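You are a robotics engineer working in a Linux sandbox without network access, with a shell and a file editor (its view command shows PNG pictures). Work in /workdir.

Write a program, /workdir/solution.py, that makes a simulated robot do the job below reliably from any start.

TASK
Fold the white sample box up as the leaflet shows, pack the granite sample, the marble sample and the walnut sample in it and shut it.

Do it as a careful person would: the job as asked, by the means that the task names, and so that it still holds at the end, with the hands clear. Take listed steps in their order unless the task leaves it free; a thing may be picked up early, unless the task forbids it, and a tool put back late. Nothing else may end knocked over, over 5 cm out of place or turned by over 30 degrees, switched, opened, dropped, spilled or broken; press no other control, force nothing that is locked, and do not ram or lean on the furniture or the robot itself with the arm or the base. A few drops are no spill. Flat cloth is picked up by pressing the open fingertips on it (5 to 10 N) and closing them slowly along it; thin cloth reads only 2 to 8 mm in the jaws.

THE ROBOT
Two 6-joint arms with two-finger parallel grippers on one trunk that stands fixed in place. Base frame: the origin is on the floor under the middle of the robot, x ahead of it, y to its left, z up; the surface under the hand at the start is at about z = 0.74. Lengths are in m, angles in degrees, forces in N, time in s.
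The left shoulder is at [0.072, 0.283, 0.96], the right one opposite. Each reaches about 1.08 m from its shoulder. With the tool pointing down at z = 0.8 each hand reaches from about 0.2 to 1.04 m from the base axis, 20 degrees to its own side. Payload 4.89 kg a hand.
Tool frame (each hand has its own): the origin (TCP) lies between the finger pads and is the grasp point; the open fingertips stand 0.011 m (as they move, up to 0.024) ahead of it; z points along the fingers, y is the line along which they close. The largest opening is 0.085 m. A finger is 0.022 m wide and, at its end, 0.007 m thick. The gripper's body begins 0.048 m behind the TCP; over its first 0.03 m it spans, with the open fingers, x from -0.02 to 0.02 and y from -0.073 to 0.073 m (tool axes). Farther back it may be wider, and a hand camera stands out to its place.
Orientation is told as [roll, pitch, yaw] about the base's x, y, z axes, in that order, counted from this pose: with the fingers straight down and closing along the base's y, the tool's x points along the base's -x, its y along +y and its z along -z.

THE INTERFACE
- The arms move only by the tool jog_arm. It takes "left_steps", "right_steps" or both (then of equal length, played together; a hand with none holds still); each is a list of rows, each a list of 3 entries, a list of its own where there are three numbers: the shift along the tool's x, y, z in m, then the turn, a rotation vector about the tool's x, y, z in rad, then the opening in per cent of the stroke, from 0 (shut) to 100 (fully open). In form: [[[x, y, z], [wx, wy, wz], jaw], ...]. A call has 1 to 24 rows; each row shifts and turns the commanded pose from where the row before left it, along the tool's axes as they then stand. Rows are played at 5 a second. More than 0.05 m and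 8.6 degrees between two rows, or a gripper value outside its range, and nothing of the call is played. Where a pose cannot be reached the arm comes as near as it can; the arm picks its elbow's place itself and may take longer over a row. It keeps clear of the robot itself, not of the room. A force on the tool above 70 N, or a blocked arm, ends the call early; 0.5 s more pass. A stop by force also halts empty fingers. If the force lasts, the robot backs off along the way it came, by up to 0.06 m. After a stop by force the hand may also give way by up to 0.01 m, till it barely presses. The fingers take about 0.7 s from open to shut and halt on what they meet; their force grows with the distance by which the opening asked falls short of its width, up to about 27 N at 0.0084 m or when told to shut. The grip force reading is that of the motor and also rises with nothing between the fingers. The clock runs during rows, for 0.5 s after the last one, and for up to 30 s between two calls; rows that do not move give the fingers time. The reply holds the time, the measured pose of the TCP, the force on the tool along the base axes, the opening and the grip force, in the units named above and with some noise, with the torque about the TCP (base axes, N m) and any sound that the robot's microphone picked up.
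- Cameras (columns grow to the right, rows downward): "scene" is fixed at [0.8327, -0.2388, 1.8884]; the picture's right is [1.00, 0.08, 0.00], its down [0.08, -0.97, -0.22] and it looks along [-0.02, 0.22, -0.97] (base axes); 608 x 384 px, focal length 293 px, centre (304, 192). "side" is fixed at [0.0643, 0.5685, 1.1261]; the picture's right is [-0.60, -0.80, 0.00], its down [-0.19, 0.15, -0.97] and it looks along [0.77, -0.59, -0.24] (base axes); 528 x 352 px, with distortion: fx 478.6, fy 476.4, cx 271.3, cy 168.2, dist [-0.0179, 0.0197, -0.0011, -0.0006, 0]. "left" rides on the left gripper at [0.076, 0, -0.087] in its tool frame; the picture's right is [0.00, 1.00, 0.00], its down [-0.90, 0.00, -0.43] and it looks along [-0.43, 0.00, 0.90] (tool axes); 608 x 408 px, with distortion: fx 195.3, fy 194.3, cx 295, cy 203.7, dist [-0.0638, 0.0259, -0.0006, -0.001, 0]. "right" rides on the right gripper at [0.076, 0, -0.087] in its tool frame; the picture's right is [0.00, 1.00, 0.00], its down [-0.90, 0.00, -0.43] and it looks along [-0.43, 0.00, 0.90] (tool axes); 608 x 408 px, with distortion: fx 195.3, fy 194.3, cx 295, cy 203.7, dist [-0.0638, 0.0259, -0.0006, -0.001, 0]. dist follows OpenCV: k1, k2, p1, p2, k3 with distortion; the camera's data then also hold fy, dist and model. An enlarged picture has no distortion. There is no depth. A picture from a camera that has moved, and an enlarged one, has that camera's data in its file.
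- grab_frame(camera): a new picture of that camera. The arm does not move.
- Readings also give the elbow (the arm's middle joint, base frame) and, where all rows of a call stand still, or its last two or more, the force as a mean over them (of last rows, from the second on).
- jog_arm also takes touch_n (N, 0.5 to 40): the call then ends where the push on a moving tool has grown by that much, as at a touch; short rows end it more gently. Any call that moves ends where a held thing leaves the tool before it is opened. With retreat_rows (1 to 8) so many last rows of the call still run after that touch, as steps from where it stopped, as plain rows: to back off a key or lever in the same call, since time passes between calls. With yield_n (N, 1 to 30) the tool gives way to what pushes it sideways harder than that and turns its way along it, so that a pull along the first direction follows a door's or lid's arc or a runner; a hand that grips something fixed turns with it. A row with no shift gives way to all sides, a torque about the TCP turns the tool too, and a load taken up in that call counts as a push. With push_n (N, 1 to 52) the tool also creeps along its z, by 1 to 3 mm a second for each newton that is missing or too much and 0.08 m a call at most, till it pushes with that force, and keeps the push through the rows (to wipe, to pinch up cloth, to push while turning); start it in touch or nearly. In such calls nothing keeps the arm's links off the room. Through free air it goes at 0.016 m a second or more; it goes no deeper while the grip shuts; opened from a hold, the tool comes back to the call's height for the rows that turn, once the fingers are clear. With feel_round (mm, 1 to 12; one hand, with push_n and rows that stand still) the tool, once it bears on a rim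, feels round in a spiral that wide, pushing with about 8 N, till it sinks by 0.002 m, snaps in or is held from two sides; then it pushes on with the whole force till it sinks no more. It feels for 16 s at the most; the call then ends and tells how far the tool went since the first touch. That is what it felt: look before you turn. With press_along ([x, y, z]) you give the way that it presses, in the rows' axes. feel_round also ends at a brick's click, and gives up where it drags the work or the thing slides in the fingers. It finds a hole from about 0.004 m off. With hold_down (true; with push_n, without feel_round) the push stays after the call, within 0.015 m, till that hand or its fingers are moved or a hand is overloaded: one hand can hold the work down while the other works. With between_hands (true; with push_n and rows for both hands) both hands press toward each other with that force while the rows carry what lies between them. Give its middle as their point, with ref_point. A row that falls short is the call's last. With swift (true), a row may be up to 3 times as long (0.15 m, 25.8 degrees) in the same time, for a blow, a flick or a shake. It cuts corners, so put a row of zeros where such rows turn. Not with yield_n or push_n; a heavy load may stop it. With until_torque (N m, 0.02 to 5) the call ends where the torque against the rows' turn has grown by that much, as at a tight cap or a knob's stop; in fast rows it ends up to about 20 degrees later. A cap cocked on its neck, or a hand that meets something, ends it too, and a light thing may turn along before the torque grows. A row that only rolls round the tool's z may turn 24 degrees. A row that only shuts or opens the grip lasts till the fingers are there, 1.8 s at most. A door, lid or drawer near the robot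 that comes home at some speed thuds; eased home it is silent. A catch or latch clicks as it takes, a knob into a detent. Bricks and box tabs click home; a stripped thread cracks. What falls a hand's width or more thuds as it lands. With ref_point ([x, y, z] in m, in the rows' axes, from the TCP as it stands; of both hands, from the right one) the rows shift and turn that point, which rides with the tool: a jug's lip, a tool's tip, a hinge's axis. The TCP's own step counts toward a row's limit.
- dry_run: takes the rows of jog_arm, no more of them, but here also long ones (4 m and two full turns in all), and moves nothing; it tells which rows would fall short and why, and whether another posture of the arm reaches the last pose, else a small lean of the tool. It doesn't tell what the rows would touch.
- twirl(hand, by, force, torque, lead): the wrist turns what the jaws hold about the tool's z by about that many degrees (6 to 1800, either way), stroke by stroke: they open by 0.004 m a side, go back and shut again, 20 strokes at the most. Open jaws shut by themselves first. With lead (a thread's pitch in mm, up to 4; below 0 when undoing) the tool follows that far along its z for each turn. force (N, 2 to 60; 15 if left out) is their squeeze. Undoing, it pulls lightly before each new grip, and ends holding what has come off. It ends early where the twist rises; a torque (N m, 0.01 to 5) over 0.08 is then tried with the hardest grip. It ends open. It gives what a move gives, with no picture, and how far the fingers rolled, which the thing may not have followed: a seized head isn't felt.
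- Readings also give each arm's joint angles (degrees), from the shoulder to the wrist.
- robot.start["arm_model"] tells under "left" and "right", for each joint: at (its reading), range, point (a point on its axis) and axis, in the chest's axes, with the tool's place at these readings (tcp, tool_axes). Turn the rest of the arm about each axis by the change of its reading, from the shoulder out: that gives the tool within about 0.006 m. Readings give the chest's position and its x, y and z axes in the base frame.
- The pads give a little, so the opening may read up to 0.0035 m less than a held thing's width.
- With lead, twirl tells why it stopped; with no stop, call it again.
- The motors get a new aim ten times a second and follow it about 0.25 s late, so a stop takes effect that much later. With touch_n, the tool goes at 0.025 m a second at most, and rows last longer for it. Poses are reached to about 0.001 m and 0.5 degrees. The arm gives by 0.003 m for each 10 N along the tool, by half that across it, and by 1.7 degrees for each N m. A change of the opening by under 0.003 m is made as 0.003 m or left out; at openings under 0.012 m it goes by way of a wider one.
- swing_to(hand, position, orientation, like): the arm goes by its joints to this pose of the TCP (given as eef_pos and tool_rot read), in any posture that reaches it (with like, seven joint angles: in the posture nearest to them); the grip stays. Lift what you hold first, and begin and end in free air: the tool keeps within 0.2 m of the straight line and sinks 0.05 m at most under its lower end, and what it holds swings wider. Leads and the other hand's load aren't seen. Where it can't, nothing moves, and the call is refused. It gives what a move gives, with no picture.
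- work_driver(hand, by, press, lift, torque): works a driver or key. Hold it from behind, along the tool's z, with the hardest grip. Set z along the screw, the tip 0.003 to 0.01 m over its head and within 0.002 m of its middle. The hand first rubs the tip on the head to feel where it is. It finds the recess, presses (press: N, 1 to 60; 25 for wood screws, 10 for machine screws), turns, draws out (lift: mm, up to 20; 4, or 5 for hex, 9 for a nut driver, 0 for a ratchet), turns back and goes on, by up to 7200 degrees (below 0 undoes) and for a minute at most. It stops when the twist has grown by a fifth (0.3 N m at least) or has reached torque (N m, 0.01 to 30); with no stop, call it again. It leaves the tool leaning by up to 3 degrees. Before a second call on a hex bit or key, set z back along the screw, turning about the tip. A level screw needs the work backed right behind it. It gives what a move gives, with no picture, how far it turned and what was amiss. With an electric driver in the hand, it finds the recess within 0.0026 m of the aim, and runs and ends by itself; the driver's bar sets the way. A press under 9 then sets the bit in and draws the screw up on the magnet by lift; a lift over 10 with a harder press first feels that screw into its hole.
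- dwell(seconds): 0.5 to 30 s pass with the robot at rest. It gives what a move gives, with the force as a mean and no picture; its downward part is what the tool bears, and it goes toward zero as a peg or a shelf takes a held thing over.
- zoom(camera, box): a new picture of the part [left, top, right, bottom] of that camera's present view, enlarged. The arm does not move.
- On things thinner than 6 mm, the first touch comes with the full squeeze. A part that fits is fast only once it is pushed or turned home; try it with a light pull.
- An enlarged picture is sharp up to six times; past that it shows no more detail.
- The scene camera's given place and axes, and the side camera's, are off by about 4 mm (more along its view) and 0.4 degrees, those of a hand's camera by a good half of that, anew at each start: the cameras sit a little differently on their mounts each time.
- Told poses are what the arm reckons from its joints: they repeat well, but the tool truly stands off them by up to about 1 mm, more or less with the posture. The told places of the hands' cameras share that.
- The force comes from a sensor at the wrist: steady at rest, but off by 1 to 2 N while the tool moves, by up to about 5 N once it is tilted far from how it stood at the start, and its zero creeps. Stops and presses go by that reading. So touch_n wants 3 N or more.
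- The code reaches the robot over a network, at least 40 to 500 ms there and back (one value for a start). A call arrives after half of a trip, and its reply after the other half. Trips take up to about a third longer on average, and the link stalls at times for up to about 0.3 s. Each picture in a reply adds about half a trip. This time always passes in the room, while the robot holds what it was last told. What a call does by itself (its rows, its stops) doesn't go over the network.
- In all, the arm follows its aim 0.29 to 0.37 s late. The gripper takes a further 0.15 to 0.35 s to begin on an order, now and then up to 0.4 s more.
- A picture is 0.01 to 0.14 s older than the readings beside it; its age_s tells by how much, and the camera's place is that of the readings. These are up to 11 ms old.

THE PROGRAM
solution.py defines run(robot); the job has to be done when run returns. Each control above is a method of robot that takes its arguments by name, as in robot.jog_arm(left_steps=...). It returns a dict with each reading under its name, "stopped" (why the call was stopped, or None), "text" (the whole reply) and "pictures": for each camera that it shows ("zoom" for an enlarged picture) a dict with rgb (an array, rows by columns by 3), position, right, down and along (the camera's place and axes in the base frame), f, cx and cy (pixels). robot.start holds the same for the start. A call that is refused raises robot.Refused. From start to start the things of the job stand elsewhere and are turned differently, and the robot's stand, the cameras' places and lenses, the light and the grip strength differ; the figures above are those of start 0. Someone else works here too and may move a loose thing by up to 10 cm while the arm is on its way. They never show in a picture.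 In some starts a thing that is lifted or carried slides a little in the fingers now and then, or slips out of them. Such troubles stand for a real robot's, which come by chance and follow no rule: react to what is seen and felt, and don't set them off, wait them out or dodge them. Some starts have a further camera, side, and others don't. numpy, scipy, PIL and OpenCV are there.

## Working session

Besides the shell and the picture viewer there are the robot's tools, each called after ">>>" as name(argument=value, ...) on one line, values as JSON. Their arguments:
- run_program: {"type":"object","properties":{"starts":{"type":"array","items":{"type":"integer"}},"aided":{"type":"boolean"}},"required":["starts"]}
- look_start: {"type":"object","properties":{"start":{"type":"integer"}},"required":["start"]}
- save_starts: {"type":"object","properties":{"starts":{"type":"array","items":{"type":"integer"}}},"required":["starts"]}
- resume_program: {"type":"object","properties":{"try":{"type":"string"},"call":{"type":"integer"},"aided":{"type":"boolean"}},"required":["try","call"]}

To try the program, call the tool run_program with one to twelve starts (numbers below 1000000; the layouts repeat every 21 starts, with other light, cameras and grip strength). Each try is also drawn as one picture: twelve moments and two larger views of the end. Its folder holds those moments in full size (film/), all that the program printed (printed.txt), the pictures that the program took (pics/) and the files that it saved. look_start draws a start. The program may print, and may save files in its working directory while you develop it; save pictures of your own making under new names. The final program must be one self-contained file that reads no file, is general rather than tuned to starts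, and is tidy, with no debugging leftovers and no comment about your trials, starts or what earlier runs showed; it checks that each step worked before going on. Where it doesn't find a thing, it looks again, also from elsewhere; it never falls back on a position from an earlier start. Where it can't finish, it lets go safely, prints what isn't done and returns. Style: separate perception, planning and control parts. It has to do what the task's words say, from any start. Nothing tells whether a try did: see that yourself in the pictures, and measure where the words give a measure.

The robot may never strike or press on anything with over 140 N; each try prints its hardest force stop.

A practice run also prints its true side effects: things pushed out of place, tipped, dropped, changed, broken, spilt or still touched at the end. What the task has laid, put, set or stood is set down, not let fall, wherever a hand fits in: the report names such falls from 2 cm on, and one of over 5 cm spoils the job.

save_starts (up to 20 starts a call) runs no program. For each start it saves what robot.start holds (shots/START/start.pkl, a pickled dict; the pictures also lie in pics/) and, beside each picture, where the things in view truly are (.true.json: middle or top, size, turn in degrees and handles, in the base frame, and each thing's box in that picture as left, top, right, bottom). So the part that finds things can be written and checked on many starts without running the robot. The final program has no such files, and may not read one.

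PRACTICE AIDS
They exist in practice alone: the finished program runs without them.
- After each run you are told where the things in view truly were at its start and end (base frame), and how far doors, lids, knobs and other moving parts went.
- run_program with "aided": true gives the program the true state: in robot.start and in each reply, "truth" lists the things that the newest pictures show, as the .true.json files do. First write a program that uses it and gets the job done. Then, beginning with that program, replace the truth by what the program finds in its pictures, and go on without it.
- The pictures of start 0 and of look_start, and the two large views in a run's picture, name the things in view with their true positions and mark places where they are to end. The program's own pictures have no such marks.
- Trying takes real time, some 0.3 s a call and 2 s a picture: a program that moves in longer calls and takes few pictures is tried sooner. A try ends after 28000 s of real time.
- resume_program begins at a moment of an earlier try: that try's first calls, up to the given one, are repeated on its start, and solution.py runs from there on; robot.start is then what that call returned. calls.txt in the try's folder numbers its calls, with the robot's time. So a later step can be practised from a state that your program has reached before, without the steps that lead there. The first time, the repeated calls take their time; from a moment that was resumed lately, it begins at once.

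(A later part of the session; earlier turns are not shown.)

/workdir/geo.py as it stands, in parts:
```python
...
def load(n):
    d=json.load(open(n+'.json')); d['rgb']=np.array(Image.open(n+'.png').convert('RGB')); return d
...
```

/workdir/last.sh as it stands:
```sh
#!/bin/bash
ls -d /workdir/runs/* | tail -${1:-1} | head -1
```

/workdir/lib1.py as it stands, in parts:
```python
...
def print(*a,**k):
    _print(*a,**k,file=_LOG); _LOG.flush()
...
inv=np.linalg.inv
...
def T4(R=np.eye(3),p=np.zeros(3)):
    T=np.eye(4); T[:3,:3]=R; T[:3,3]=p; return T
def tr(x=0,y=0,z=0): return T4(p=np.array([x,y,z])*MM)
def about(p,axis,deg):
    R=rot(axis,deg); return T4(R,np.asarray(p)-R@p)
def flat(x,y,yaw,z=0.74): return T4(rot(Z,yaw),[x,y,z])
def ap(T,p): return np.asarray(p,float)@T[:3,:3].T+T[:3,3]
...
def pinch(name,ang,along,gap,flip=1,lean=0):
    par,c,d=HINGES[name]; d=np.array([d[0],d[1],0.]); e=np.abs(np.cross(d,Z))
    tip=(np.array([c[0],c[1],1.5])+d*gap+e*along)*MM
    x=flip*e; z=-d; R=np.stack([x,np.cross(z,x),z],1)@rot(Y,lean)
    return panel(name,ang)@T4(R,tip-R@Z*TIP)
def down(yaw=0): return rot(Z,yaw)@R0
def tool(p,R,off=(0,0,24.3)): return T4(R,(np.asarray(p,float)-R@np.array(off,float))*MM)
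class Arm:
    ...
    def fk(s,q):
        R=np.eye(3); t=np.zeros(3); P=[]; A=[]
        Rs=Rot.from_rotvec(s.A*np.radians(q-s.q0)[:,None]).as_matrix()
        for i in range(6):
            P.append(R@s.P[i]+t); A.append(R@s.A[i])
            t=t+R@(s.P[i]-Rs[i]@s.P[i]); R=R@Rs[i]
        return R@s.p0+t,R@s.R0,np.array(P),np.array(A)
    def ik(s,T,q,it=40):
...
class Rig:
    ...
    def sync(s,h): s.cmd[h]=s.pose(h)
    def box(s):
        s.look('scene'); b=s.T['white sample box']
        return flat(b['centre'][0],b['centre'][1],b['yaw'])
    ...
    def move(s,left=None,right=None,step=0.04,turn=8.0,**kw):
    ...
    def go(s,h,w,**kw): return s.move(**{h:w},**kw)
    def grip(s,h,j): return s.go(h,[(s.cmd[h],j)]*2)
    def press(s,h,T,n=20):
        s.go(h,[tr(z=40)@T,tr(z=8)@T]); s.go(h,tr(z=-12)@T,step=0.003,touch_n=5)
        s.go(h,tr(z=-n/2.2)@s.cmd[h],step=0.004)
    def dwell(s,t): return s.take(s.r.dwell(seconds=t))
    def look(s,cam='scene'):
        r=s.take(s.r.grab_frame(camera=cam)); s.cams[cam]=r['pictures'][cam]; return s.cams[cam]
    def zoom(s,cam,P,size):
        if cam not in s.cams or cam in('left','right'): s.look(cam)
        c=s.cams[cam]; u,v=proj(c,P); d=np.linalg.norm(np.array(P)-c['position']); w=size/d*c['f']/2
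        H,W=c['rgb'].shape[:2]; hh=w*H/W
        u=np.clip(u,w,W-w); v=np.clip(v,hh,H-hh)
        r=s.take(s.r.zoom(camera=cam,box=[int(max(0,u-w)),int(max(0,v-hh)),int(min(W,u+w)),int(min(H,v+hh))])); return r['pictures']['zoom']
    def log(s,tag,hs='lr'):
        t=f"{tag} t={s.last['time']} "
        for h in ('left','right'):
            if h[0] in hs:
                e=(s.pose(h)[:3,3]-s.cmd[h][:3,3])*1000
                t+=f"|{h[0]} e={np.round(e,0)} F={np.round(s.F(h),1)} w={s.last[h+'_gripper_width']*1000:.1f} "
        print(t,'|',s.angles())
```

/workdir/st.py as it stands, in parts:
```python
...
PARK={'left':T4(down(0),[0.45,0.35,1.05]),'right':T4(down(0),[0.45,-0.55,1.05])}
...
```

View /workdir/pics/m.png

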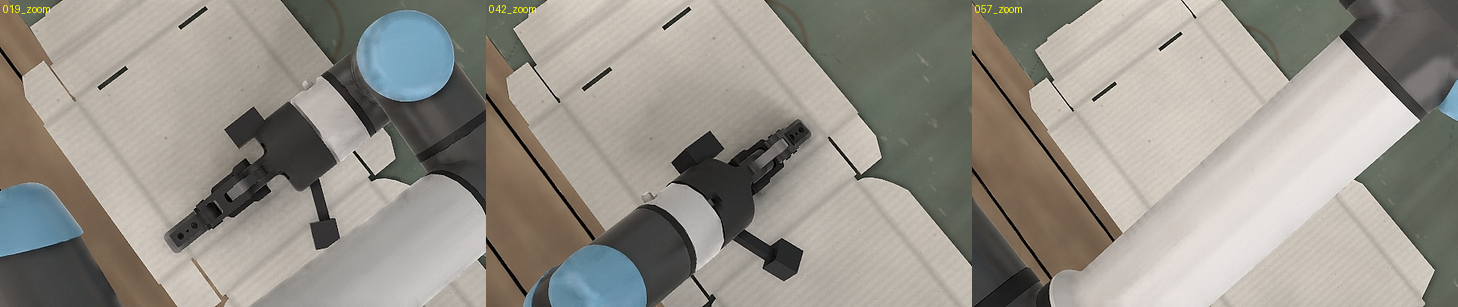

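```bash
cd /workdir; ls; cat lib1.py; cat st.py; cat e1.py
```

```text
box.py
e1.py
e2.py
geo.py
kin.py
last.sh
lib0.py
lib1.py
mont.py
pics
runs
shots
solution.py
st.py
start0
import numpy as np, json, math, time
from scipy.spatial.transform import Rotation as Rot
from PIL import Image
np.set_printoptions(precision=4,suppress=True,linewidth=200)
_LOG=open('log.txt','w'); _print=print
def print(*a,**k):
    _print(*a,**k,file=_LOG); _LOG.flush()
R0=np.diag([-1.,1.,-1.]); X,Y,Z=np.eye(3); MM=0.001; TIP=0.0243
inv=np.linalg.inv
def toR(rpy): return Rot.from_euler('xyz',rpy,degrees=True).as_matrix()@R0
def toRPY(R): return Rot.from_matrix(R@R0.T).as_euler('xyz',degrees=True)
def rot(axis,deg):
    a=np.asarray(axis,float); return Rot.from_rotvec(a/np.linalg.norm(a)*np.radians(deg)).as_matrix()
def T4(R=np.eye(3),p=np.zeros(3)):
    T=np.eye(4); T[:3,:3]=R; T[:3,3]=p; return T
def tr(x=0,y=0,z=0): return T4(p=np.array([x,y,z])*MM)
def about(p,axis,deg):
    R=rot(axis,deg); return T4(R,np.asarray(p)-R@p)
def flat(x,y,yaw,z=0.74): return T4(rot(Z,yaw),[x,y,z])
def ap(T,p): return np.asarray(p,float)@T[:3,:3].T+T[:3,3]
def proj(p,P):
    d=np.asarray(P,float)-np.array(p['position'])
    x=d@np.array(p['right']); y=d@np.array(p['down']); z=d@np.array(p['along'])
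    x=x/z;y=y/z
    if p.get('dist') is not None:
        k1,k2,p1,p2,k3=p['dist']; r2=x*x+y*y; s=1+k1*r2+k2*r2**2+k3*r2**3
        x,y=x*s+2*p1*x*y+p2*(r2+2*x*x),y*s+p1*(r2+2*y*y)+2*p2*x*y
    return np.stack([p['f']*x+p['cx'],p.get('fy',p['f'])*y+p['cy']],-1)
SHORT={'right side':'RS','left side':'LS','right front ear':'RFE','left front ear':'LFE','right back ear':'RBE','left back ear':'LBE','front wall':'FW','wall top':'WT','inner wall':'IW','back wall':'BW','lid':'LID','right lid wing':'RW','left lid wing':'LW','lid flap':'FL'}
HINGES={'RS':('base',(96.5,0),(1,0)),'LS':('base',(-96.5,0),(-1,0)),
 'RFE':('RS',(119,-98),(0,-1)),'LFE':('LS',(-119,-98),(0,-1)),'RBE':('RS',(119,98.3),(0,1)),'LBE':('LS',(-119,98.3),(0,1)),
 'FW':('base',(0,-101.6),(0,-1)),'WT':('FW',(0,-144.6),(0,-1)),'IW':('WT',(0,-151.4),(0,-1)),
 'BW':('base',(0,101.6),(0,1)),'LID':('BW',(0,144.7),(0,1)),'FL':('LID',(0,337.7),(0,1)),'RW':('LID',(92,241),(1,0)),'LW':('LID',(-92,241),(-1,0))}
def panel(name,ang):
    if name=='base': return np.eye(4)
    par,c,d=HINGES[name]
    return panel(par,ang)@about(np.array([c[0],c[1],1.5])*MM,np.cross([d[0],d[1],0],Z),ang.get(name,0))
def pinch(name,ang,along,gap,flip=1,lean=0):
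    par,c,d=HINGES[name]; d=np.array([d[0],d[1],0.]); e=np.abs(np.cross(d,Z))
    tip=(np.array([c[0],c[1],1.5])+d*gap+e*along)*MM
    x=flip*e; z=-d; R=np.stack([x,np.cross(z,x),z],1)@rot(Y,lean)
    return panel(name,ang)@T4(R,tip-R@Z*TIP)
def down(yaw=0): return rot(Z,yaw)@R0
def tool(p,R,off=(0,0,24.3)): return T4(R,(np.asarray(p,float)-R@np.array(off,float))*MM)
class Arm:
    def __init__(s,start,h):
        m=start['arm_model'][h]; s.idx=[0,1,3,4,5,6]
        C=np.array(start['chest axes']).T; c=np.array(start['chest position'])
        s.q0=np.array(m['at'])[s.idx]; s.rng=np.array(m['range'])[s.idx]
        s.P=np.array(m['point'])[s.idx]@C.T+c; s.A=np.array(m['axis'])[s.idx]@C.T; s.A/=np.linalg.norm(s.A,axis=1)[:,None]
        s.p0=C@np.array(m['tcp'])+c; s.R0=Rot.from_matrix(C@np.array(m['tool_axes']).T).as_matrix()
    def fk(s,q):
        R=np.eye(3); t=np.zeros(3); P=[]; A=[]
        Rs=Rot.from_rotvec(s.A*np.radians(q-s.q0)[:,None]).as_matrix()
        for i in range(6):
            P.append(R@s.P[i]+t); A.append(R@s.A[i])
            t=t+R@(s.P[i]-Rs[i]@s.P[i]); R=R@Rs[i]
        return R@s.p0+t,R@s.R0,np.array(P),np.array(A)
    def ik(s,T,q,it=40):
        q=np.array(q,float); p,R=T[:3,3],T[:3,:3]
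        for _ in range(it):
            p1,R1,P,A=s.fk(q)
            e=np.r_[p-p1,0.3*Rot.from_matrix(R@R1.T).as_rotvec()]
            if np.linalg.norm(e)<1e-4: break
            J=np.vstack([np.cross(A,p1-P).T,0.3*A.T])
            d=np.degrees(np.linalg.solve(J.T@J+1e-4*np.eye(6),J.T@e)); d*=min(1,20/np.abs(d).max())
            q=np.clip(q+d,s.rng[:,0],s.rng[:,1])
        return q,np.linalg.norm(e)
class Rig:
    def __init__(s,robot):
        s.r=robot; s.last=robot.start; s.cmd={}; s.jaw={}; s.T={}; s.cams=dict(robot.start.get('pictures',{}))
        for h in ('left','right'):
            s.sync(h); w=s.last[h+'_gripper_width']; s.jaw[h]=0. if w<0.012 and s.last[h+'_grip_force']>8 else float(np.clip(w/0.085*100,0,100))
        s.take(robot.start)
    def take(s,r):
        if 'left_eef_pos' in r:
            s.last=r
            for l in r['text'].split('\n'):
                if not l.startswith(('time','left_','right_','chest','left joints allow','right joints allow')) and 'as much as was asked' not in l: print('   NOTE',r['time'],l[:200])
        for t in r.get('truth') or []:
            n=t['name'].replace('white sample box ',''); s.T[SHORT.get(n,n)]=t
        return r
    def pose(s,h): return T4(toR(s.last[h+'_tool_rot']),s.last[h+'_eef_pos'])
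    def F(s,h): return np.array(s.last[h+'_contact_force'])
    def sync(s,h): s.cmd[h]=s.pose(h)
    def box(s):
        s.look('scene'); b=s.T['white sample box']
        return flat(b['centre'][0],b['centre'][1],b['yaw'])
    def ang(s): return {k:s.T[k]['now'] for k in HINGES if k in s.T}
    def angles(s):
        b=s.T.get('white sample box',{})
        return f"{b.get('centre')} y{b.get('yaw')} t{b.get('tilt')} "+' '.join(f"{k}={v:.0f}" for k,v in s.ang().items() if abs(v)>1.9)
    def path(s,h,wps,step,turn):
        T=s.cmd[h]; out=[]; j=s.jaw[h]
        if isinstance(wps,np.ndarray): wps=[wps]
        for w in wps:
            if isinstance(w,tuple): w,j=w
            rv=Rot.from_matrix(T[:3,:3].T@w[:3,:3]).as_rotvec(); d=w[:3,3]-T[:3,3]
            n=max(1,math.ceil(np.linalg.norm(d)/step-1e-6),math.ceil(np.degrees(np.linalg.norm(rv))/turn-1e-6))
            for i in range(1,n+1): out.append((T4(T[:3,:3]@Rot.from_rotvec(rv*i/n).as_matrix(),T[:3,3]+d*i/n),j))
            T=w
        return out
    def move(s,left=None,right=None,step=0.04,turn=8.0,**kw):
        P={h:s.path(h,w,step,turn) for h,w in (('left',left),('right',right)) if w is not None}
        n=max(len(v) for v in P.values())
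        for v in P.values(): v+=[v[-1]]*(n-len(v))
        for a in range(0,n,24):
            args={}
            for h,v in P.items():
                T=s.cmd[h]; rows=[]
                for Q,j in v[a:a+24]:
                    D=inv(T)@Q; rows.append([D[:3,3].tolist(),Rot.from_matrix(D[:3,:3]).as_rotvec().tolist(),float(j)]); T=Q; s.jaw[h]=j
                s.cmd[h]=T; args[h+'_steps']=rows
            r=s.take(s.r.jog_arm(**args,**kw))
            if r['stopped'] or 'push_n' in kw:
                for h in P: s.sync(h)
                if r['stopped']: break
        return r
    def go(s,h,w,**kw): return s.move(**{h:w},**kw)
    def grip(s,h,j): return s.go(h,[(s.cmd[h],j)]*2)
    def press(s,h,T,n=20):
        s.go(h,[tr(z=40)@T,tr(z=8)@T]); s.go(h,tr(z=-12)@T,step=0.003,touch_n=5)
        s.go(h,tr(z=-n/2.2)@s.cmd[h],step=0.004)
    def dwell(s,t): return s.take(s.r.dwell(seconds=t))
    def look(s,cam='scene'):
        r=s.take(s.r.grab_frame(camera=cam)); s.cams[cam]=r['pictures'][cam]; return s.cams[cam]
    def zoom(s,cam,P,size):
        if cam not in s.cams or cam in('left','right'): s.look(cam)
        c=s.cams[cam]; u,v=proj(c,P); d=np.linalg.norm(np.array(P)-c['position']); w=size/d*c['f']/2
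        H,W=c['rgb'].shape[:2]; hh=w*H/W
        u=np.clip(u,w,W-w); v=np.clip(v,hh,H-hh)
        r=s.take(s.r.zoom(camera=cam,box=[int(max(0,u-w)),int(max(0,v-hh)),int(min(W,u+w)),int(min(H,v+hh))])); return r['pictures']['zoom']
    def log(s,tag,hs='lr'):
        t=f"{tag} t={s.last['time']} "
        for h in ('left','right'):
            if h[0] in hs:
                e=(s.pose(h)[:3,3]-s.cmd[h][:3,3])*1000
                t+=f"|{h[0]} e={np.round(e,0)} F={np.round(s.F(h),1)} w={s.last[h+'_gripper_width']*1000:.1f} "
        print(t,'|',s.angles())
EDGE=0.60
PARK={'left':T4(down(0),[0.45,0.35,1.05]),'right':T4(down(0),[0.45,-0.55,1.05])}
def drag(g,B,xy):
    T=B@tool([0,70,3],down(180),(0,0,11))
    g.go('right',[(tr(z=100)@T,100)]); g.press('right',T,9)
    d=np.array([xy[0]-B[0,3],xy[1]-B[1,3],0])
    g.go('right',T4(p=d)@g.cmd['right'],step=0.012); g.log('drag','r')
    g.go('right',tr(z=120)@g.cmd['right'])
def side(g,B,n,top=148,gap=21):
    P=lambda a,gap=gap:B@pinch(n,{n:a},78,gap,1)
    g.go('right',[(tr(x=-60)@P(90,150),55),P(45,130),P(0,70)])
    g.go('right',P(0),step=0.02); g.grip('right',0); g.log('pinch','r')
    g.go('right',[P(a) for a in range(6,91,6)]); g.log('90','r')
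    g.go('right',[P(a) for a in range(96,131,6)]); g.log('126','r')
    g.go('right',[P(a) for a in np.linspace(130,top,5)]); g.log('top','r'); g.zoom('scene',ap(B,[0,0.05,0.02]),0.5)
    g.dwell(12); g.log('held','r')
    g.go('right',[P(a) for a in np.linspace(top,88,10)]); g.log('back','r')
    return pinch(n,{n:88},78,gap,1)
def turn(g,G,n,A,Bp):
    sg=1 if n=='RS' else -1
    up=lambda k:tr(z=30*k)@about(np.array([sg*96.5,0,1.5])*MM,Y*sg,10*k)
    A=np.array(A);Bp=np.array(Bp)
    g.go('right',[flat(*A)@up(k)@G for k in (.25,.5,.75,1)]); g.log('lift','r')
    g.go('right',[flat(*(A+(Bp-A)*k))@up(1)@G for k in np.linspace(0,1,37)[1:]]); g.log('turned','r')
    g.go('right',[flat(*Bp)@up(k)@G for k in (.75,.5,.25,.1,0)]); g.log('down','r')
    g.grip('right',35); g.go('right',tr(z=100)@g.cmd['right']); g.log('free','r')
def xyyaw(B): return [B[0,3],B[1,3],np.degrees(np.arctan2(B[1,0],B[0,0]))%360]
def sides(g):
    g.move(left=PARK['left'])
    B=g.box(); drag(g,B,(0.675,-0.30)); B=g.box(); g.log('dragged','r')
    G=side(g,B,'RS'); turn(g,G,'RS',xyyaw(B),[0.68,-0.42,0])
    g.go('right',T4(down(-90),[0.55,-0.45,1.0])); B=g.box(); g.log('seen','r')
    G=side(g,B,'LS'); a=xyyaw(B); a[2]=(a[2]+180)%360-180; turn(g,G,'LS',a,[0.66,-0.22,180])
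    g.go('right',T4(down(0),[0.5,-0.5,1.0])); B=g.box(); g.log('seen','r'); g.zoom('scene',ap(B,[0,0.05,0.02]),0.6)
def run(robot):
    g=Rig(robot); sides(g)
```

View /workdir/start0/pics/000_scene.png

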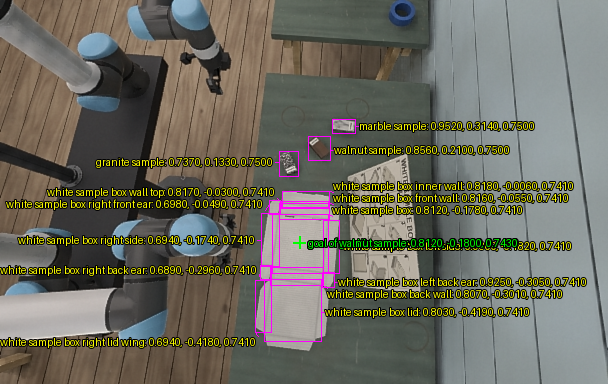

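```bash
cd /workdir
cat > off.py <<'E'
import pickle,os,sys
os.chdir('/tmp'); exec(open('/workdir/lib1.py').read()); print=_print; os.chdir('/workdir')
S=pickle.load(open('shots/9/start.pkl','rb'))
ARM={h:Arm(S,h) for h in('left','right')}
def interp(A,B,n):
    rv=Rot.from_matrix(A[:3,:3].T@B[:3,:3]).as_rotvec()
    return [T4(A[:3,:3]@Rot.from_rotvec(rv*i/n).as_matrix(),A[:3,3]+(B[:3,3]-A[:3,3])*i/n) for i in range(1,n+1)]
def check(h,poses,tag='',verbose=False):
    a=ARM[h]; q=a.q0.copy(); T=T4(a.R0,a.p0); out=[]
    for P in poses:
        m=0
        for Q in interp(T,P,6): q,e=a.ik(Q,q); m=max(m,e)
        T=P; p,R,J,A=a.fk(q); out.append((m,q.copy(),J))
        if verbose: print('  ',round(m*1000),q.round(0),'w1',J[3].round(2),'w2',J[4].round(2))
    qs=np.array([o[1] for o in out]); print(tag,'err',round(max(o[0] for o in out)*1000),'qmin',qs.min(0).round(0),'qmax',qs.max(0).round(0))
    return out
E
cat > /tmp/a.py <<'E'
exec(open('/workdir/off.py').read())
for h in ARM:
    a=ARM[h]; print(a.q0,a.p0); print(a.P); print(a.A)
for yc in(-0.24,-0.30):
  B=flat(0.69,yc,180)
  for along in(-60,0):
    for lean in(20,30,40):
        P=lambda a,gap=21:B@pinch('RS',{'RS':a},along,gap,1,lean)
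        check('left',[P(90,200),P(45,130),P(0,70),P(0),P(45),P(90),P(120),P(148)],f'{yc} {along} {lean}',verbose=(yc==-0.3 and along==-60 and lean==30))
E
python3 /tmp/a.py; cat shots/9/pics/000_scene.true.json | head -c 1500
```

```text
[14.67  5.83 93.62 99.38 89.95 14.68] [0.5386 0.156  1.0763]
[[0.0604 0.4201 0.96  ]
 [0.0254 0.2866 0.96  ]
 [0.1004 0.4024 1.3828]
 [0.4743 0.3043 1.3184]
 [0.4422 0.1814 1.3184]
 [0.5388 0.156  1.2183]]
[[ 0.      0.     -1.    ]
 [ 0.2537  0.9673  0.    ]
 [ 0.2537  0.9673  0.    ]
 [-0.2537 -0.9673  0.    ]
 [ 0.9673 -0.2537 -0.0012]
 [ 0.0014  0.0005  1.    ]]
[  2.15  15.02  98.13 113.11  90.03   2.09] [ 0.6251 -0.2649  0.9742]
[[ 0.06   -0.4199  0.96  ]
 [ 0.0549 -0.282   0.96  ]
 [ 0.1698 -0.4089  1.3705]
 [ 0.53   -0.3954  1.2163]
 [ 0.5253 -0.2685  1.2163]
 [ 0.6252 -0.2649  1.1163]]
[[ 0.      0.      1.    ]
 [-0.0372  0.9993  0.    ]
 [-0.0372  0.9993  0.    ]
 [ 0.0372 -0.9993  0.    ]
 [-0.9993 -0.0372  0.0007]
 [-0.0007 -0.0006 -1.    ]]
-0.24 -60 20 err 234 qmin [25. 37.  2. 25. 49. 90.] qmax [ 53. 102. 107. 253. 123. 125.]
-0.24 -60 30 err 0 qmin [23. 35. 23. 57. 41. 90.] qmax [ 49.  82. 110. 258. 109. 124.]
-0.24 -60 40 err 0 qmin [21. 35. 44. 73. 33. 90.] qmax [ 43.  81. 113. 261.  93. 124.]
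-0.24 0 20 err 714 qmin [ 24.  43.   2. -66.  38.  90.] qmax [ 57. 112.  97. 244. 127. 129.]
-0.24 0 30 err 129 qmin [27. 41.  2. 42. 39. 90.] qmax [ 53.  97. 101. 249. 113. 128.]
-0.24 0 40 err 0 qmin [25. 40. 32. 72. 31. 90.] qmax [ 48.  84. 104. 253.  98. 129.]
-0.3 -60 20 err 714 qmin [ 24.  43.   2. -66.  38.  90.] qmax [ 57. 112.  97. 244. 127. 129.]
   0 [ 34.  41.  70. 129.  66. 128.] w1 [0.59 0.05 1.14] w2 [ 0.52 -0.05  1.14]
   0 [ 49.  47. 101. 200.  98. 123.] w1 [0.39 0.02 0.92] w2 [ 0.3  -0.06  0.92]
   0 [ 53.  83.  76. 249. 113.  90.] w1 [ 0.39 -0.03  0.64] w2 [ 0.29 -0.11  0.64]
   0 [ 49.  85.  71. 246. 109.  90.] w1 [ 0.44 -0.02  0.64] w2 [ 0.34 -0.11  0.64]
   0 [ 44.  59.  91. 202.  94. 119.] w1 [0.46 0.03 0.84] w2 [ 0.37 -0.06  0.84]
   0 [ 34.  53.  76. 148.  66. 128.] w1 [0.59 0.05 0.96] w2 [ 0.52 -0.05  0.96]
   0 [ 29.  64.  52. 106.  50. 124.] w1 [0.7  0.05 0.98] w2 [ 0.63 -0.06  0.98]
   129 [ 27.  97.   2.  42.  39. 113.] w1 [0.78 0.05 0.85] w2 [ 0.72 -0.06  0.85]
-0.3 -60 30 err 129 qmin [27. 41.  2. 42. 39. 90.] qmax [ 53.  97. 101. 249. 113. 128.]
-0.3 -60 40 err 0 qmin [25. 40. 32. 72. 31. 90.] qmax [ 48.  84. 104. 253.  98. 129.]
-0.3 0 20 err 758 qmin [ 25.  51.   2. -66.  31.  90.] qmax [ 60. 112.  86. 235. 130. 132.]
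-0.3 0 30 err 312 qmin [30. 47.  2. 33. 36. 90.] qmax [ 56. 106.  91. 241. 116. 132.]
-0.3 0 40 err 0 qmin [29. 46.  7. 64. 29. 90.] qmax [ 52.  90.  94. 245. 102. 133.]
{"time_s": 0.0, "things": [{"name": "white sample box", "centre": [0.778, -0.201, 0.741], "size": [0.193, 0.203, 0.003], "yaw": 178.0, "tilt": 0, "foot_top_z": [0.74, 0.743], "box": [278, 162, 371, 258]}, {"name": "granite sample", "centre": [0.66, 0.168, 0.75], "size": [0.045, 0.09, 0.02], "yaw": -73.0, "tilt": 0, "foot_top_z": [0.74, 0.76], "box": [195, 120, 228, 153]}, {"name": "white sample box inside", "top": [0.778, -0.202, 0.743], "size": [0.166, 0.166], "yaw": 178.0}, {"name": "marble sample", "centre": [0.778, 0.126, 0.75], "size": [0.045, 0.09, 0.02], "yaw": 118.0, "tilt": 0, "foot_top_z": [0.74, 0.76], "box": [238, 108, 266, 141]}, {"name": "walnut sample", "centre": [0.931, 0.078, 0.75], "size": [0.045, 0.09, 0.02], "yaw": 153.0, "tilt": 0, "foot_top_z": [0.74, 0.76], "box": [293, 91, 313, 123]}, {"name": "white sample box right back ear", "centre": [0.655, -0.318, 0.741], "handles": [[0.658, -0.336, 0.741]], "moves": "turns", "axis": [-1.0, 0.04, 0.0], "pivot": [0.655, -0.294, 0.741], "now": 0.0, "shut_open": [90.0, 0.0], "box": [310, 258, 324, 279]}, {"name": "white sample box right side", "centre": [0.66, -0.196, 0.741], "moves": "turns", "axis": [0.04, 1.0, 0.0], "pivot": [0.681, -0.197, 0.741], "now": 0.0, "shut_open": [90.0, 0.0], "box": [300, 248, 314, 265]}, {"name": "white sample box back wall", "centre": [0.773, -0.324, 0.741], "moves": "turns", "axis": [-1.0, 0.04, 0.0], "pivot": [0.774, -0.302, 0.741], "now": -0.0, "shut_open": [90.0, 0.0], "box": [315
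```

```bash
cd /workdir; cat > /tmp/b.py <<'E'
import json,numpy as np,glob
for s in range(20):
    T={}
    for f in glob.glob(f'/workdir/shots/{s}/pics/*.true.json'):
        for t in json.load(open(f))['things']: T[t['name']]=t
    b=T['white sample box']; out=f"{s:2d} box {b['centre'][0]:.2f} {b['centre'][1]:.2f} {b['yaw']%360:4.0f} |"
    lim=1
    for n in('granite','marble','walnut'):
        t=T.get(n+' sample')
        if not t: out+=' ??? '; continue
        c=np.array(t['centre'][:2]); a=np.radians(t['yaw']); R=np.array([[np.cos(a),-np.sin(a)],[np.sin(a),np.cos(a)]])
        P=c+np.array([[sx*.0225,sy*.045] for sx in(-1,1) for sy in(-1,1)])@R.T
        if P[:,0].min()<0.85: lim=min(lim,P[:,1].min())
        out+=f" {c[0]:.2f},{c[1]:5.2f},{t['yaw']%180:3.0f} |"
    print(out,f'yc<{lim-0.196-0.02:.2f}',[ (k,np.round(v.get('centre',v.get('top')),2).tolist(),v.get('yaw')) for k,v in T.items() if 'leaf' in k])
E
python3 /tmp/b.py
```

```text
 0 box 0.81 -0.18  178 | 0.74, 0.13, 28 | 0.95, 0.31, 87 | 0.86, 0.21, 44 | yc<-0.13 []
 1 box 0.81 -0.19  185 | 0.76, 0.10,  6 | 0.84, 0.20, 94 | 0.99, 0.03, 76 | yc<-0.16 []
 2 box 0.81 -0.20  189 | 0.69, 0.13,146 | 0.97, 0.20,127 | 0.98, 0.04,130 | yc<-0.13 []
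 3 box 0.79 -0.17  188 | 0.70, 0.20, 95 | 0.71, 0.10,  2 | 0.94, 0.10,127 | yc<-0.16 []
 4 box 0.81 -0.22  150 | 0.82, 0.23,137 | 0.79, 0.07,165 | 0.92, 0.04, 14 | yc<-0.20 []
 5 box 0.81 -0.18  181 | 0.74, 0.20, 55 | 0.85, 0.15,  3 | 1.02, 0.13, 52 | yc<-0.11 []
 6 box 0.79 -0.01  156 | 0.67, 0.25, 23 | 0.79, 0.29,101 | 0.99, 0.24,126 | yc<-0.02 []
 7 box 0.77 -0.22  147 | 0.73, 0.09,139 | 1.00, 0.02, 55 | 0.88, 0.02,115 | yc<-0.23 []
 8 box 0.81 -0.28  206 | 0.86, 0.02, 38 | 0.87, 0.20, 70 | 1.00, 0.06,170 | yc<-0.25 []
 9 box 0.78 -0.20  178 | 0.66, 0.17,107 | 0.78, 0.13,118 | 0.93, 0.08,153 | yc<-0.13 []
10 box 0.83 -0.10  181 | 0.68, 0.09, 16 | 0.80, 0.19,163 | 0.92, 0.18, 68 | yc<-0.18 []
11 box 0.75 -0.16  201 | 0.81, 0.10,115 | 0.95, 0.19, 12 | 0.97, 0.10, 84 | yc<-0.16 []
12 box 0.74 -0.22  187 | 0.72, 0.05,149 | 0.95,-0.02, 87 | 0.84, 0.11, 35 | yc<-0.22 []
13 box 0.81 -0.26  158 | 0.92, 0.07,  6 | 1.03,-0.05,  4 | 0.82, 0.06, 11 | yc<-0.21 []
14 box 0.77 -0.27  167 | 0.77, 0.21,  2 | 0.70, 0.00, 14 | 0.88, 0.04,176 | yc<-0.27 []
15 box 0.80 -0.15  175 | 0.68, 0.18,170 | 0.88, 0.12,165 | 1.01, 0.12,122 | yc<-0.14 []
16 box 0.77 -0.23  204 | 0.68, 0.20, 53 | 0.93, 0.21,106 | 0.83, 0.13,  6 | yc<-0.13 []
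17 box 0.76 -0.23  169 | 0.81, 0.15,150 | 0.77, 0.04,108 | 0.90, 0.14,158 | yc<-0.21 []
18 box 0.76 -0.23  205 | 0.66, 0.15, 16 | 0.78, 0.11,117 | 0.89, 0.17, 42 | yc<-0.14 []
19 box 0.80 -0.12  189 | 0.73, 0.12,160 | 0.93, 0.12,158 | 1.05, 0.21, 63 | yc<-0.14 []
```

```bash
cd /workdir; python3 - <<'E'
s=open('lib1.py').read()
s=s.replace("and 'as much as was asked' not in l:","and 'as much as was asked' not in l and 'so far' not in l:")
s=s.replace("""            if r['stopped'] or 'push_n' in kw:
                for h in P: s.sync(h)
                if r['stopped']: break
        return r""","""            short='out of reach' in r['text'] or 'would meet' in r['text']
            if r['stopped'] or short or 'push_n' in kw:
                for h in P: s.sync(h)
                if short or (r['stopped'] and 'touch_n' not in kw and 'left the tool' not in r['stopped']): raise Abort(r['stopped'] or 'short')
                if r['stopped']: break
        return r
    def dry(s,h,poses):
        T=s.cmd[h]; rows=[]
        for Q in poses:
            D=inv(T)@Q; rows.append([D[:3,3].tolist(),Rot.from_matrix(D[:3,:3]).as_rotvec().tolist(),50.]); T=Q
        return s.r.dry_run(**{h+'_steps':rows})['text']""")
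s=s.replace("class Rig:","class Abort(Exception): pass\nclass Rig:")
open('lib1.py','w').write(s)
E
cat > e1.py <<'E'
def run(robot):
    g=Rig(robot)
    for h,other in(('left','right'),('right','left')):
      g.move(**{other:PARK[other]})
      for xc in(0.69,0.655):
        B=flat(xc,-0.27,180)
        for along,flip,lean in ([(-60,1,40),(0,1,40),(-60,1,30)] if h=='left' else [(60,1,0),(60,1,30),(60,1,45),(0,1,30),(-60,1,30),(60,-1,30),(60,-1,45)]):
            P=lambda a,gap=21:B@pinch('RS',{'RS':a},along,gap,flip,lean)
            try: t=g.dry(h,[P(90,200),P(45,130),P(0,65),P(0),P(20),P(45),P(90),P(120),P(148)])
            except robot.Refused as e: t='REF '+str(e)
            print(h,xc,along,flip,lean,t[:330].replace('\n',' / '))
E
cat > mk.sh <<'E'
#!/bin/bash
cd /workdir; cat lib1.py st.py ${1:-e1.py} > solution.py
E
chmod +x mk.sh; ./mk.sh; grep -h -i "reach\|meet" runs/012_start9/log.txt | head -5
```

```text
   NOTE 16.8 right hand out of reach, approached as far as the arm can: row 19 (row 19: the arm would meet the robot's body; short by 0.01 m and 4.0 degrees)
   NOTE 67.2 right hand out of reach, approached as far as the arm can: row 3 (row 3: the arm is stretched; short by 0.024 m and 6.0 degrees)
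   NOTE 100.4 right hand out of reach, approached as far as the arm can: row 21 (row 21: joint 6 at its end (1 is at the shoulder); short by 0.009 m and 4.0 degrees)
   NOTE 101.3 right hand out of reach, approached as far as the arm can: row 1 (row 1: joint 6 at its end (1 is at the shoulder); short by 0.009 m and 5.0 degrees)
   NOTE 102.2 right hand out of reach, approached as far as the arm can: row 1 (row 1: joint 6 at its end (1 is at the shoulder); short by 0.009 m and 5.0 degrees)
```

>>> run_program(starts=[9], aided=true)

```text
start 9: the program ran to its end; ended at 6 s after 22 calls; force stops 0; side effects: none; picture: runs/013_start9/film.png
truly, at the start (base frame, m): white sample box middle [0.778, -0.201, 0.741], turned 178.0 degrees; granite sample middle [0.66, 0.168, 0.75], turned -73.0 degrees; white sample box inside top [0.778, -0.202, 0.743], turned 178.0 degrees; marble sample middle [0.778, 0.126, 0.75], turned 118.0 degrees; walnut sample middle [0.931, 0.078, 0.75], turned 153.0 degrees; white sample box right back ear middle [0.655, -0.318, 0.741], turned to 0.0 degrees (shut 90.0, open 0.0); white sample box right side middle [0.66, -0.196, 0.741], turned to 0.0 degrees (shut 90.0, open 0.0); white sample box back wall middle [0.773, -0.324, 0.741], turned to -0.0 degrees (shut 90.0, open 0.0); white sample box right lid wing middle [0.659, -0.44, 0.741], turned to 0.0 degrees (shut 90.0, open 0.0); white sample box right front ear middle [0.665, -0.071, 0.741], turned to 0.0 degrees (shut 90.0, open 0.0); white sample box lid middle [0.768, -0.442, 0.741], turned to 0.0 degrees (shut 90.0, open 0.0); white sample box front wall middle [0.783, -0.078, 0.741], turned to -0.0 degrees (shut 90.0, open 0.0); white sample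 box wall top middle [0.784, -0.053, 0.741], turned to 0.0 degrees (shut 90.0, open 0.0); white sample box left back ear middle [0.89, -0.328, 0.741], turned to 0.0 degrees (shut 90.0, open 0.0); white sample box left side middle [0.896, -0.206, 0.741], turned to 0.0 degrees (shut 90.0, open 0.0); white sample box inner wall middle [0.785, -0.028, 0.741], turned to 0.0 degrees (shut 90.0, open 0.0)
truly, at the end (base frame, m): white sample box middle [0.778, -0.201, 0.741], turned 178.0 degrees; granite sample middle [0.66, 0.168, 0.75], turned -73.0 degrees; white sample box inside top [0.778, -0.202, 0.743], turned 178.0 degrees; marble sample middle [0.778, 0.126, 0.75], turned 118.0 degrees; walnut sample middle [0.931, 0.078, 0.75], turned 153.0 degrees; white sample box right lid wing middle [0.659, -0.44, 0.741], turned to 0.0 degrees (shut 90.0, open 0.0); white sample box right back ear middle [0.655, -0.318, 0.741], turned to 0.0 degrees (shut 90.0, open 0.0); white sample box lid flap middle [0.763, -0.555, 0.741], turned to 0.0 degrees (shut 90.0, open 0.0)
truly, parts that move: white sample box right back ear turns from 90 (shut) to 0 (open) degrees: 0 at the start, 0 to 0 on the way, 0 at the end; white sample box right side turns from 90 (shut) to 0 (open) degrees: 0 at the start, 0 to 0 on the way, 0 at the end; white sample box back wall turns from 90 (shut) to 0 (open) degrees: -0 at the start, -0 to -0 on the way, -0 at the end; white sample box right lid wing turns from 90 (shut) to 0 (open) degrees: 0 at the start, 0 to 0 on the way, 0 at the end; white sample box right front ear turns from 90 (shut) to 0 (open) degrees: 0 at the start, 0 to 0 on the way, 0 at the end; white sample box lid turns from 90 (shut) to 0 (open) degrees: 0 at the start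, 0 to 0 on the way, 0 at the end; white sample box front wall turns from 90 (shut) to 0 (open) degrees: -0 at the start, -0 to -0 on the way, -0 at the end; white sample box wall top turns from 90 (shut) to 0 (open) degrees: 0 at the start, 0 to 0 on the way, 0 at the end
```

```bash
cd /workdir; cat $(./last.sh)/log.txt
```

```text
left 0.69 -60 1 40 every row is in reach
left 0.69 0 1 40 every row is in reach
left 0.69 -60 1 30 every row is in reach
left 0.655 -60 1 40 every row is in reach
left 0.655 0 1 40 every row is in reach
left 0.655 -60 1 30 every row is in reach
right 0.69 60 1 0 right hand would fall short: row 3, 4, 5 (row 3: the arm would meet the robot's body; short by 0.09 m and 37.0 degrees; another posture of the arm reaches the last pose)
right 0.69 60 1 30 right hand would fall short: row 3, 4, 5 (row 3: joint 4 at its end (1 is at the shoulder); short by 0.031 m and 12.0 degrees; another posture of the arm reaches the last pose)
right 0.69 60 1 45 right hand would fall short: row 3, 4, 5 (row 3: the arm would meet the robot's body; short by 0.029 m and 13.0 degrees; another posture of the arm reaches the last pose)
right 0.69 0 1 30 right hand would fall short: row 3, 4 (row 3: joint 4 at its end (1 is at the shoulder); short by 0.013 m and 6.0 degrees; another posture of the arm reaches the last pose)
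right 0.69 -60 1 30 right hand would fall short: row 3, 4 (row 3: the arm would meet the robot's body; short by 0.017 m and 7.0 degrees; another posture of the arm reaches the last pose)
right 0.69 60 -1 30 right hand would fall short: row 3, 4, 5, 6 (row 3: the arm would meet the robot's body; short by 0.109 m and 44.0 degrees; another posture of the arm reaches the last pose)
right 0.69 60 -1 45 right hand would fall short: row 3, 4, 5, 6 (row 3: the arm would meet the robot's body; short by 0.048 m and 20.0 degrees; another posture of the arm reaches the last pose)
right 0.655 60 1 0 right hand would fall short: row 2, 3, 4, 5, 6 (row 2: the arm would meet the robot's body; short by 0.018 m and 5.0 degrees; another posture of the arm reaches the last pose)
right 0.655 60 1 30 right hand would fall short: row 3, 4, 5 (row 3: joint 4 at its end (1 is at the shoulder); short by 0.037 m and 15.0 degrees; another posture of the arm reaches the last pose)
right 0.655 60 1 45 right hand would fall short: row 3, 4, 5 (row 3: the arm would meet the robot's body; short by 0.034 m and 15.0 degrees; another posture of the arm reaches the last pose)
right 0.655 0 1 30 right hand would fall short: row 3, 4 (row 3: the arm would meet the robot's body; short by 0.067 m and 27.0 degrees; another posture of the arm reaches the last pose)
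right 0.655 -60 1 30 right hand would fall short: row 3, 4, 5 (row 3: the arm would meet the robot's body; short by 0.065 m and 26.0 degrees; another posture of the arm reaches the last pose)
right 0.655 60 -1 30 right hand would fall short: row 2, 3, 4, 5, 6 (row 2: the arm would meet the robot's body; short by 0.02 m and 6.0 degrees; another posture of the arm reaches the last pose)
right 0.655 60 -1 45 right hand would fall short: row 3, 4, 5, 6 (row 3: the arm would meet the robot's body; short by 0.055 m and 23.0 degrees; another posture of the arm reaches the last pose)
```

```bash
cd /workdir; cat > st.py <<'E'
EDGE=0.60
PARK={'left':T4(down(0),[0.45,0.30,1.05]),'right':T4(down(0),[0.50,-0.55,1.05])}
def drag(g,B,xy):
    T=B@tool([0,70,3],down(180),(0,0,11))
    g.go('right',[(tr(z=100)@T,100)]); g.press('right',T,9)
    d=np.array([xy[0]-B[0,3],xy[1]-B[1,3],0])*1.1
    g.go('right',T4(p=d)@g.cmd['right'],step=0.012); g.log('drag','r')
    g.go('right',tr(z=120)@g.cmd['right'])
def xyyaw(B): return [B[0,3],B[1,3],np.degrees(np.arctan2(B[1,0],B[0,0]))%360]
def tilt(B,th): return about([EDGE,0,0.74],Y,-th)@B
def sides(g,top=148,gap=24,th=55):
    B=g.box(); drag(g,B,(0.665,-0.27)); g.go('right',PARK['right']); B=g.box(); g.log('dragged','r')
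    G=lambda a,gap=gap:pinch('RS',{'RS':a},-30,gap,1,40)
    g.go('left',[(B@G(90,200),55),tr(x=-30)@B@G(45,130),B@G(0,70)])
    g.go('left',B@G(0),step=0.02); g.grip('left',0); g.log('pinch','l')
    g.go('left',[B@G(a) for a in np.linspace(0,top,24)[1:]]); g.log('top','l'); g.zoom('scene',ap(B,[0,0.05,0.02]),0.6)
    g.dwell(12); g.log('held','l')
    g.go('left',[B@G(a) for a in np.linspace(top,86,10)]); g.log('back','l')
    g.go('left',[tilt(B,t)@G(86) for t in np.linspace(0,th,12)]); g.zoom('scene',ap(B,[0,0.05,0.02]),0.6);g.zoom('side',ap(B,[0,0.05,0.05]),0.8); g.log('tilted','l')
    H=lambda a,gap=gap:pinch('LS',{'LS':a},50,gap,-1,0)
    g.go('right',[(tr(z=60)@tilt(B,th)@H(0,110),100),tilt(B,th)@H(0,80)]); g.look('right')
    g.go('right',tilt(B,th)@H(0),step=0.02); g.grip('right',0); g.look('scene'); g.log('pinch2')
    g.grip('left',40); g.go('left',[tilt(B,th)@G(86,90),tr(z=150)@tilt(B,th)@G(86,120)]); g.look('scene'); g.log('left off')
    g.go('right',[tilt(B,th*(1-k))@H(75*k) for k in np.linspace(0,1,14)[1:]]); g.look('scene'); g.log('down','r')
    g.go('right',[B@H(a) for a in np.linspace(75,top,14)[1:]]); g.zoom('scene',ap(B,[0,0.05,0.02]),0.6); g.log('top','r')
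    g.dwell(12)
    g.go('right',[B@H(a) for a in np.linspace(top,88,10)]); g.grip('right',35); g.go('right',tr(z=150)@g.cmd['right'])
    g.move(left=PARK['left'],right=PARK['right']); B=g.box(); g.log('sides done'); g.zoom('scene',ap(B,[0,0.05,0.02]),0.6)
E
cat > e1.py <<'E'
def run(robot):
    g=Rig(robot)
    try: sides(g)
    except Abort as e: print('ABORT',e); g.look('scene'); g.log('abort')
E
./mk.sh
```

```text
(no output)
```

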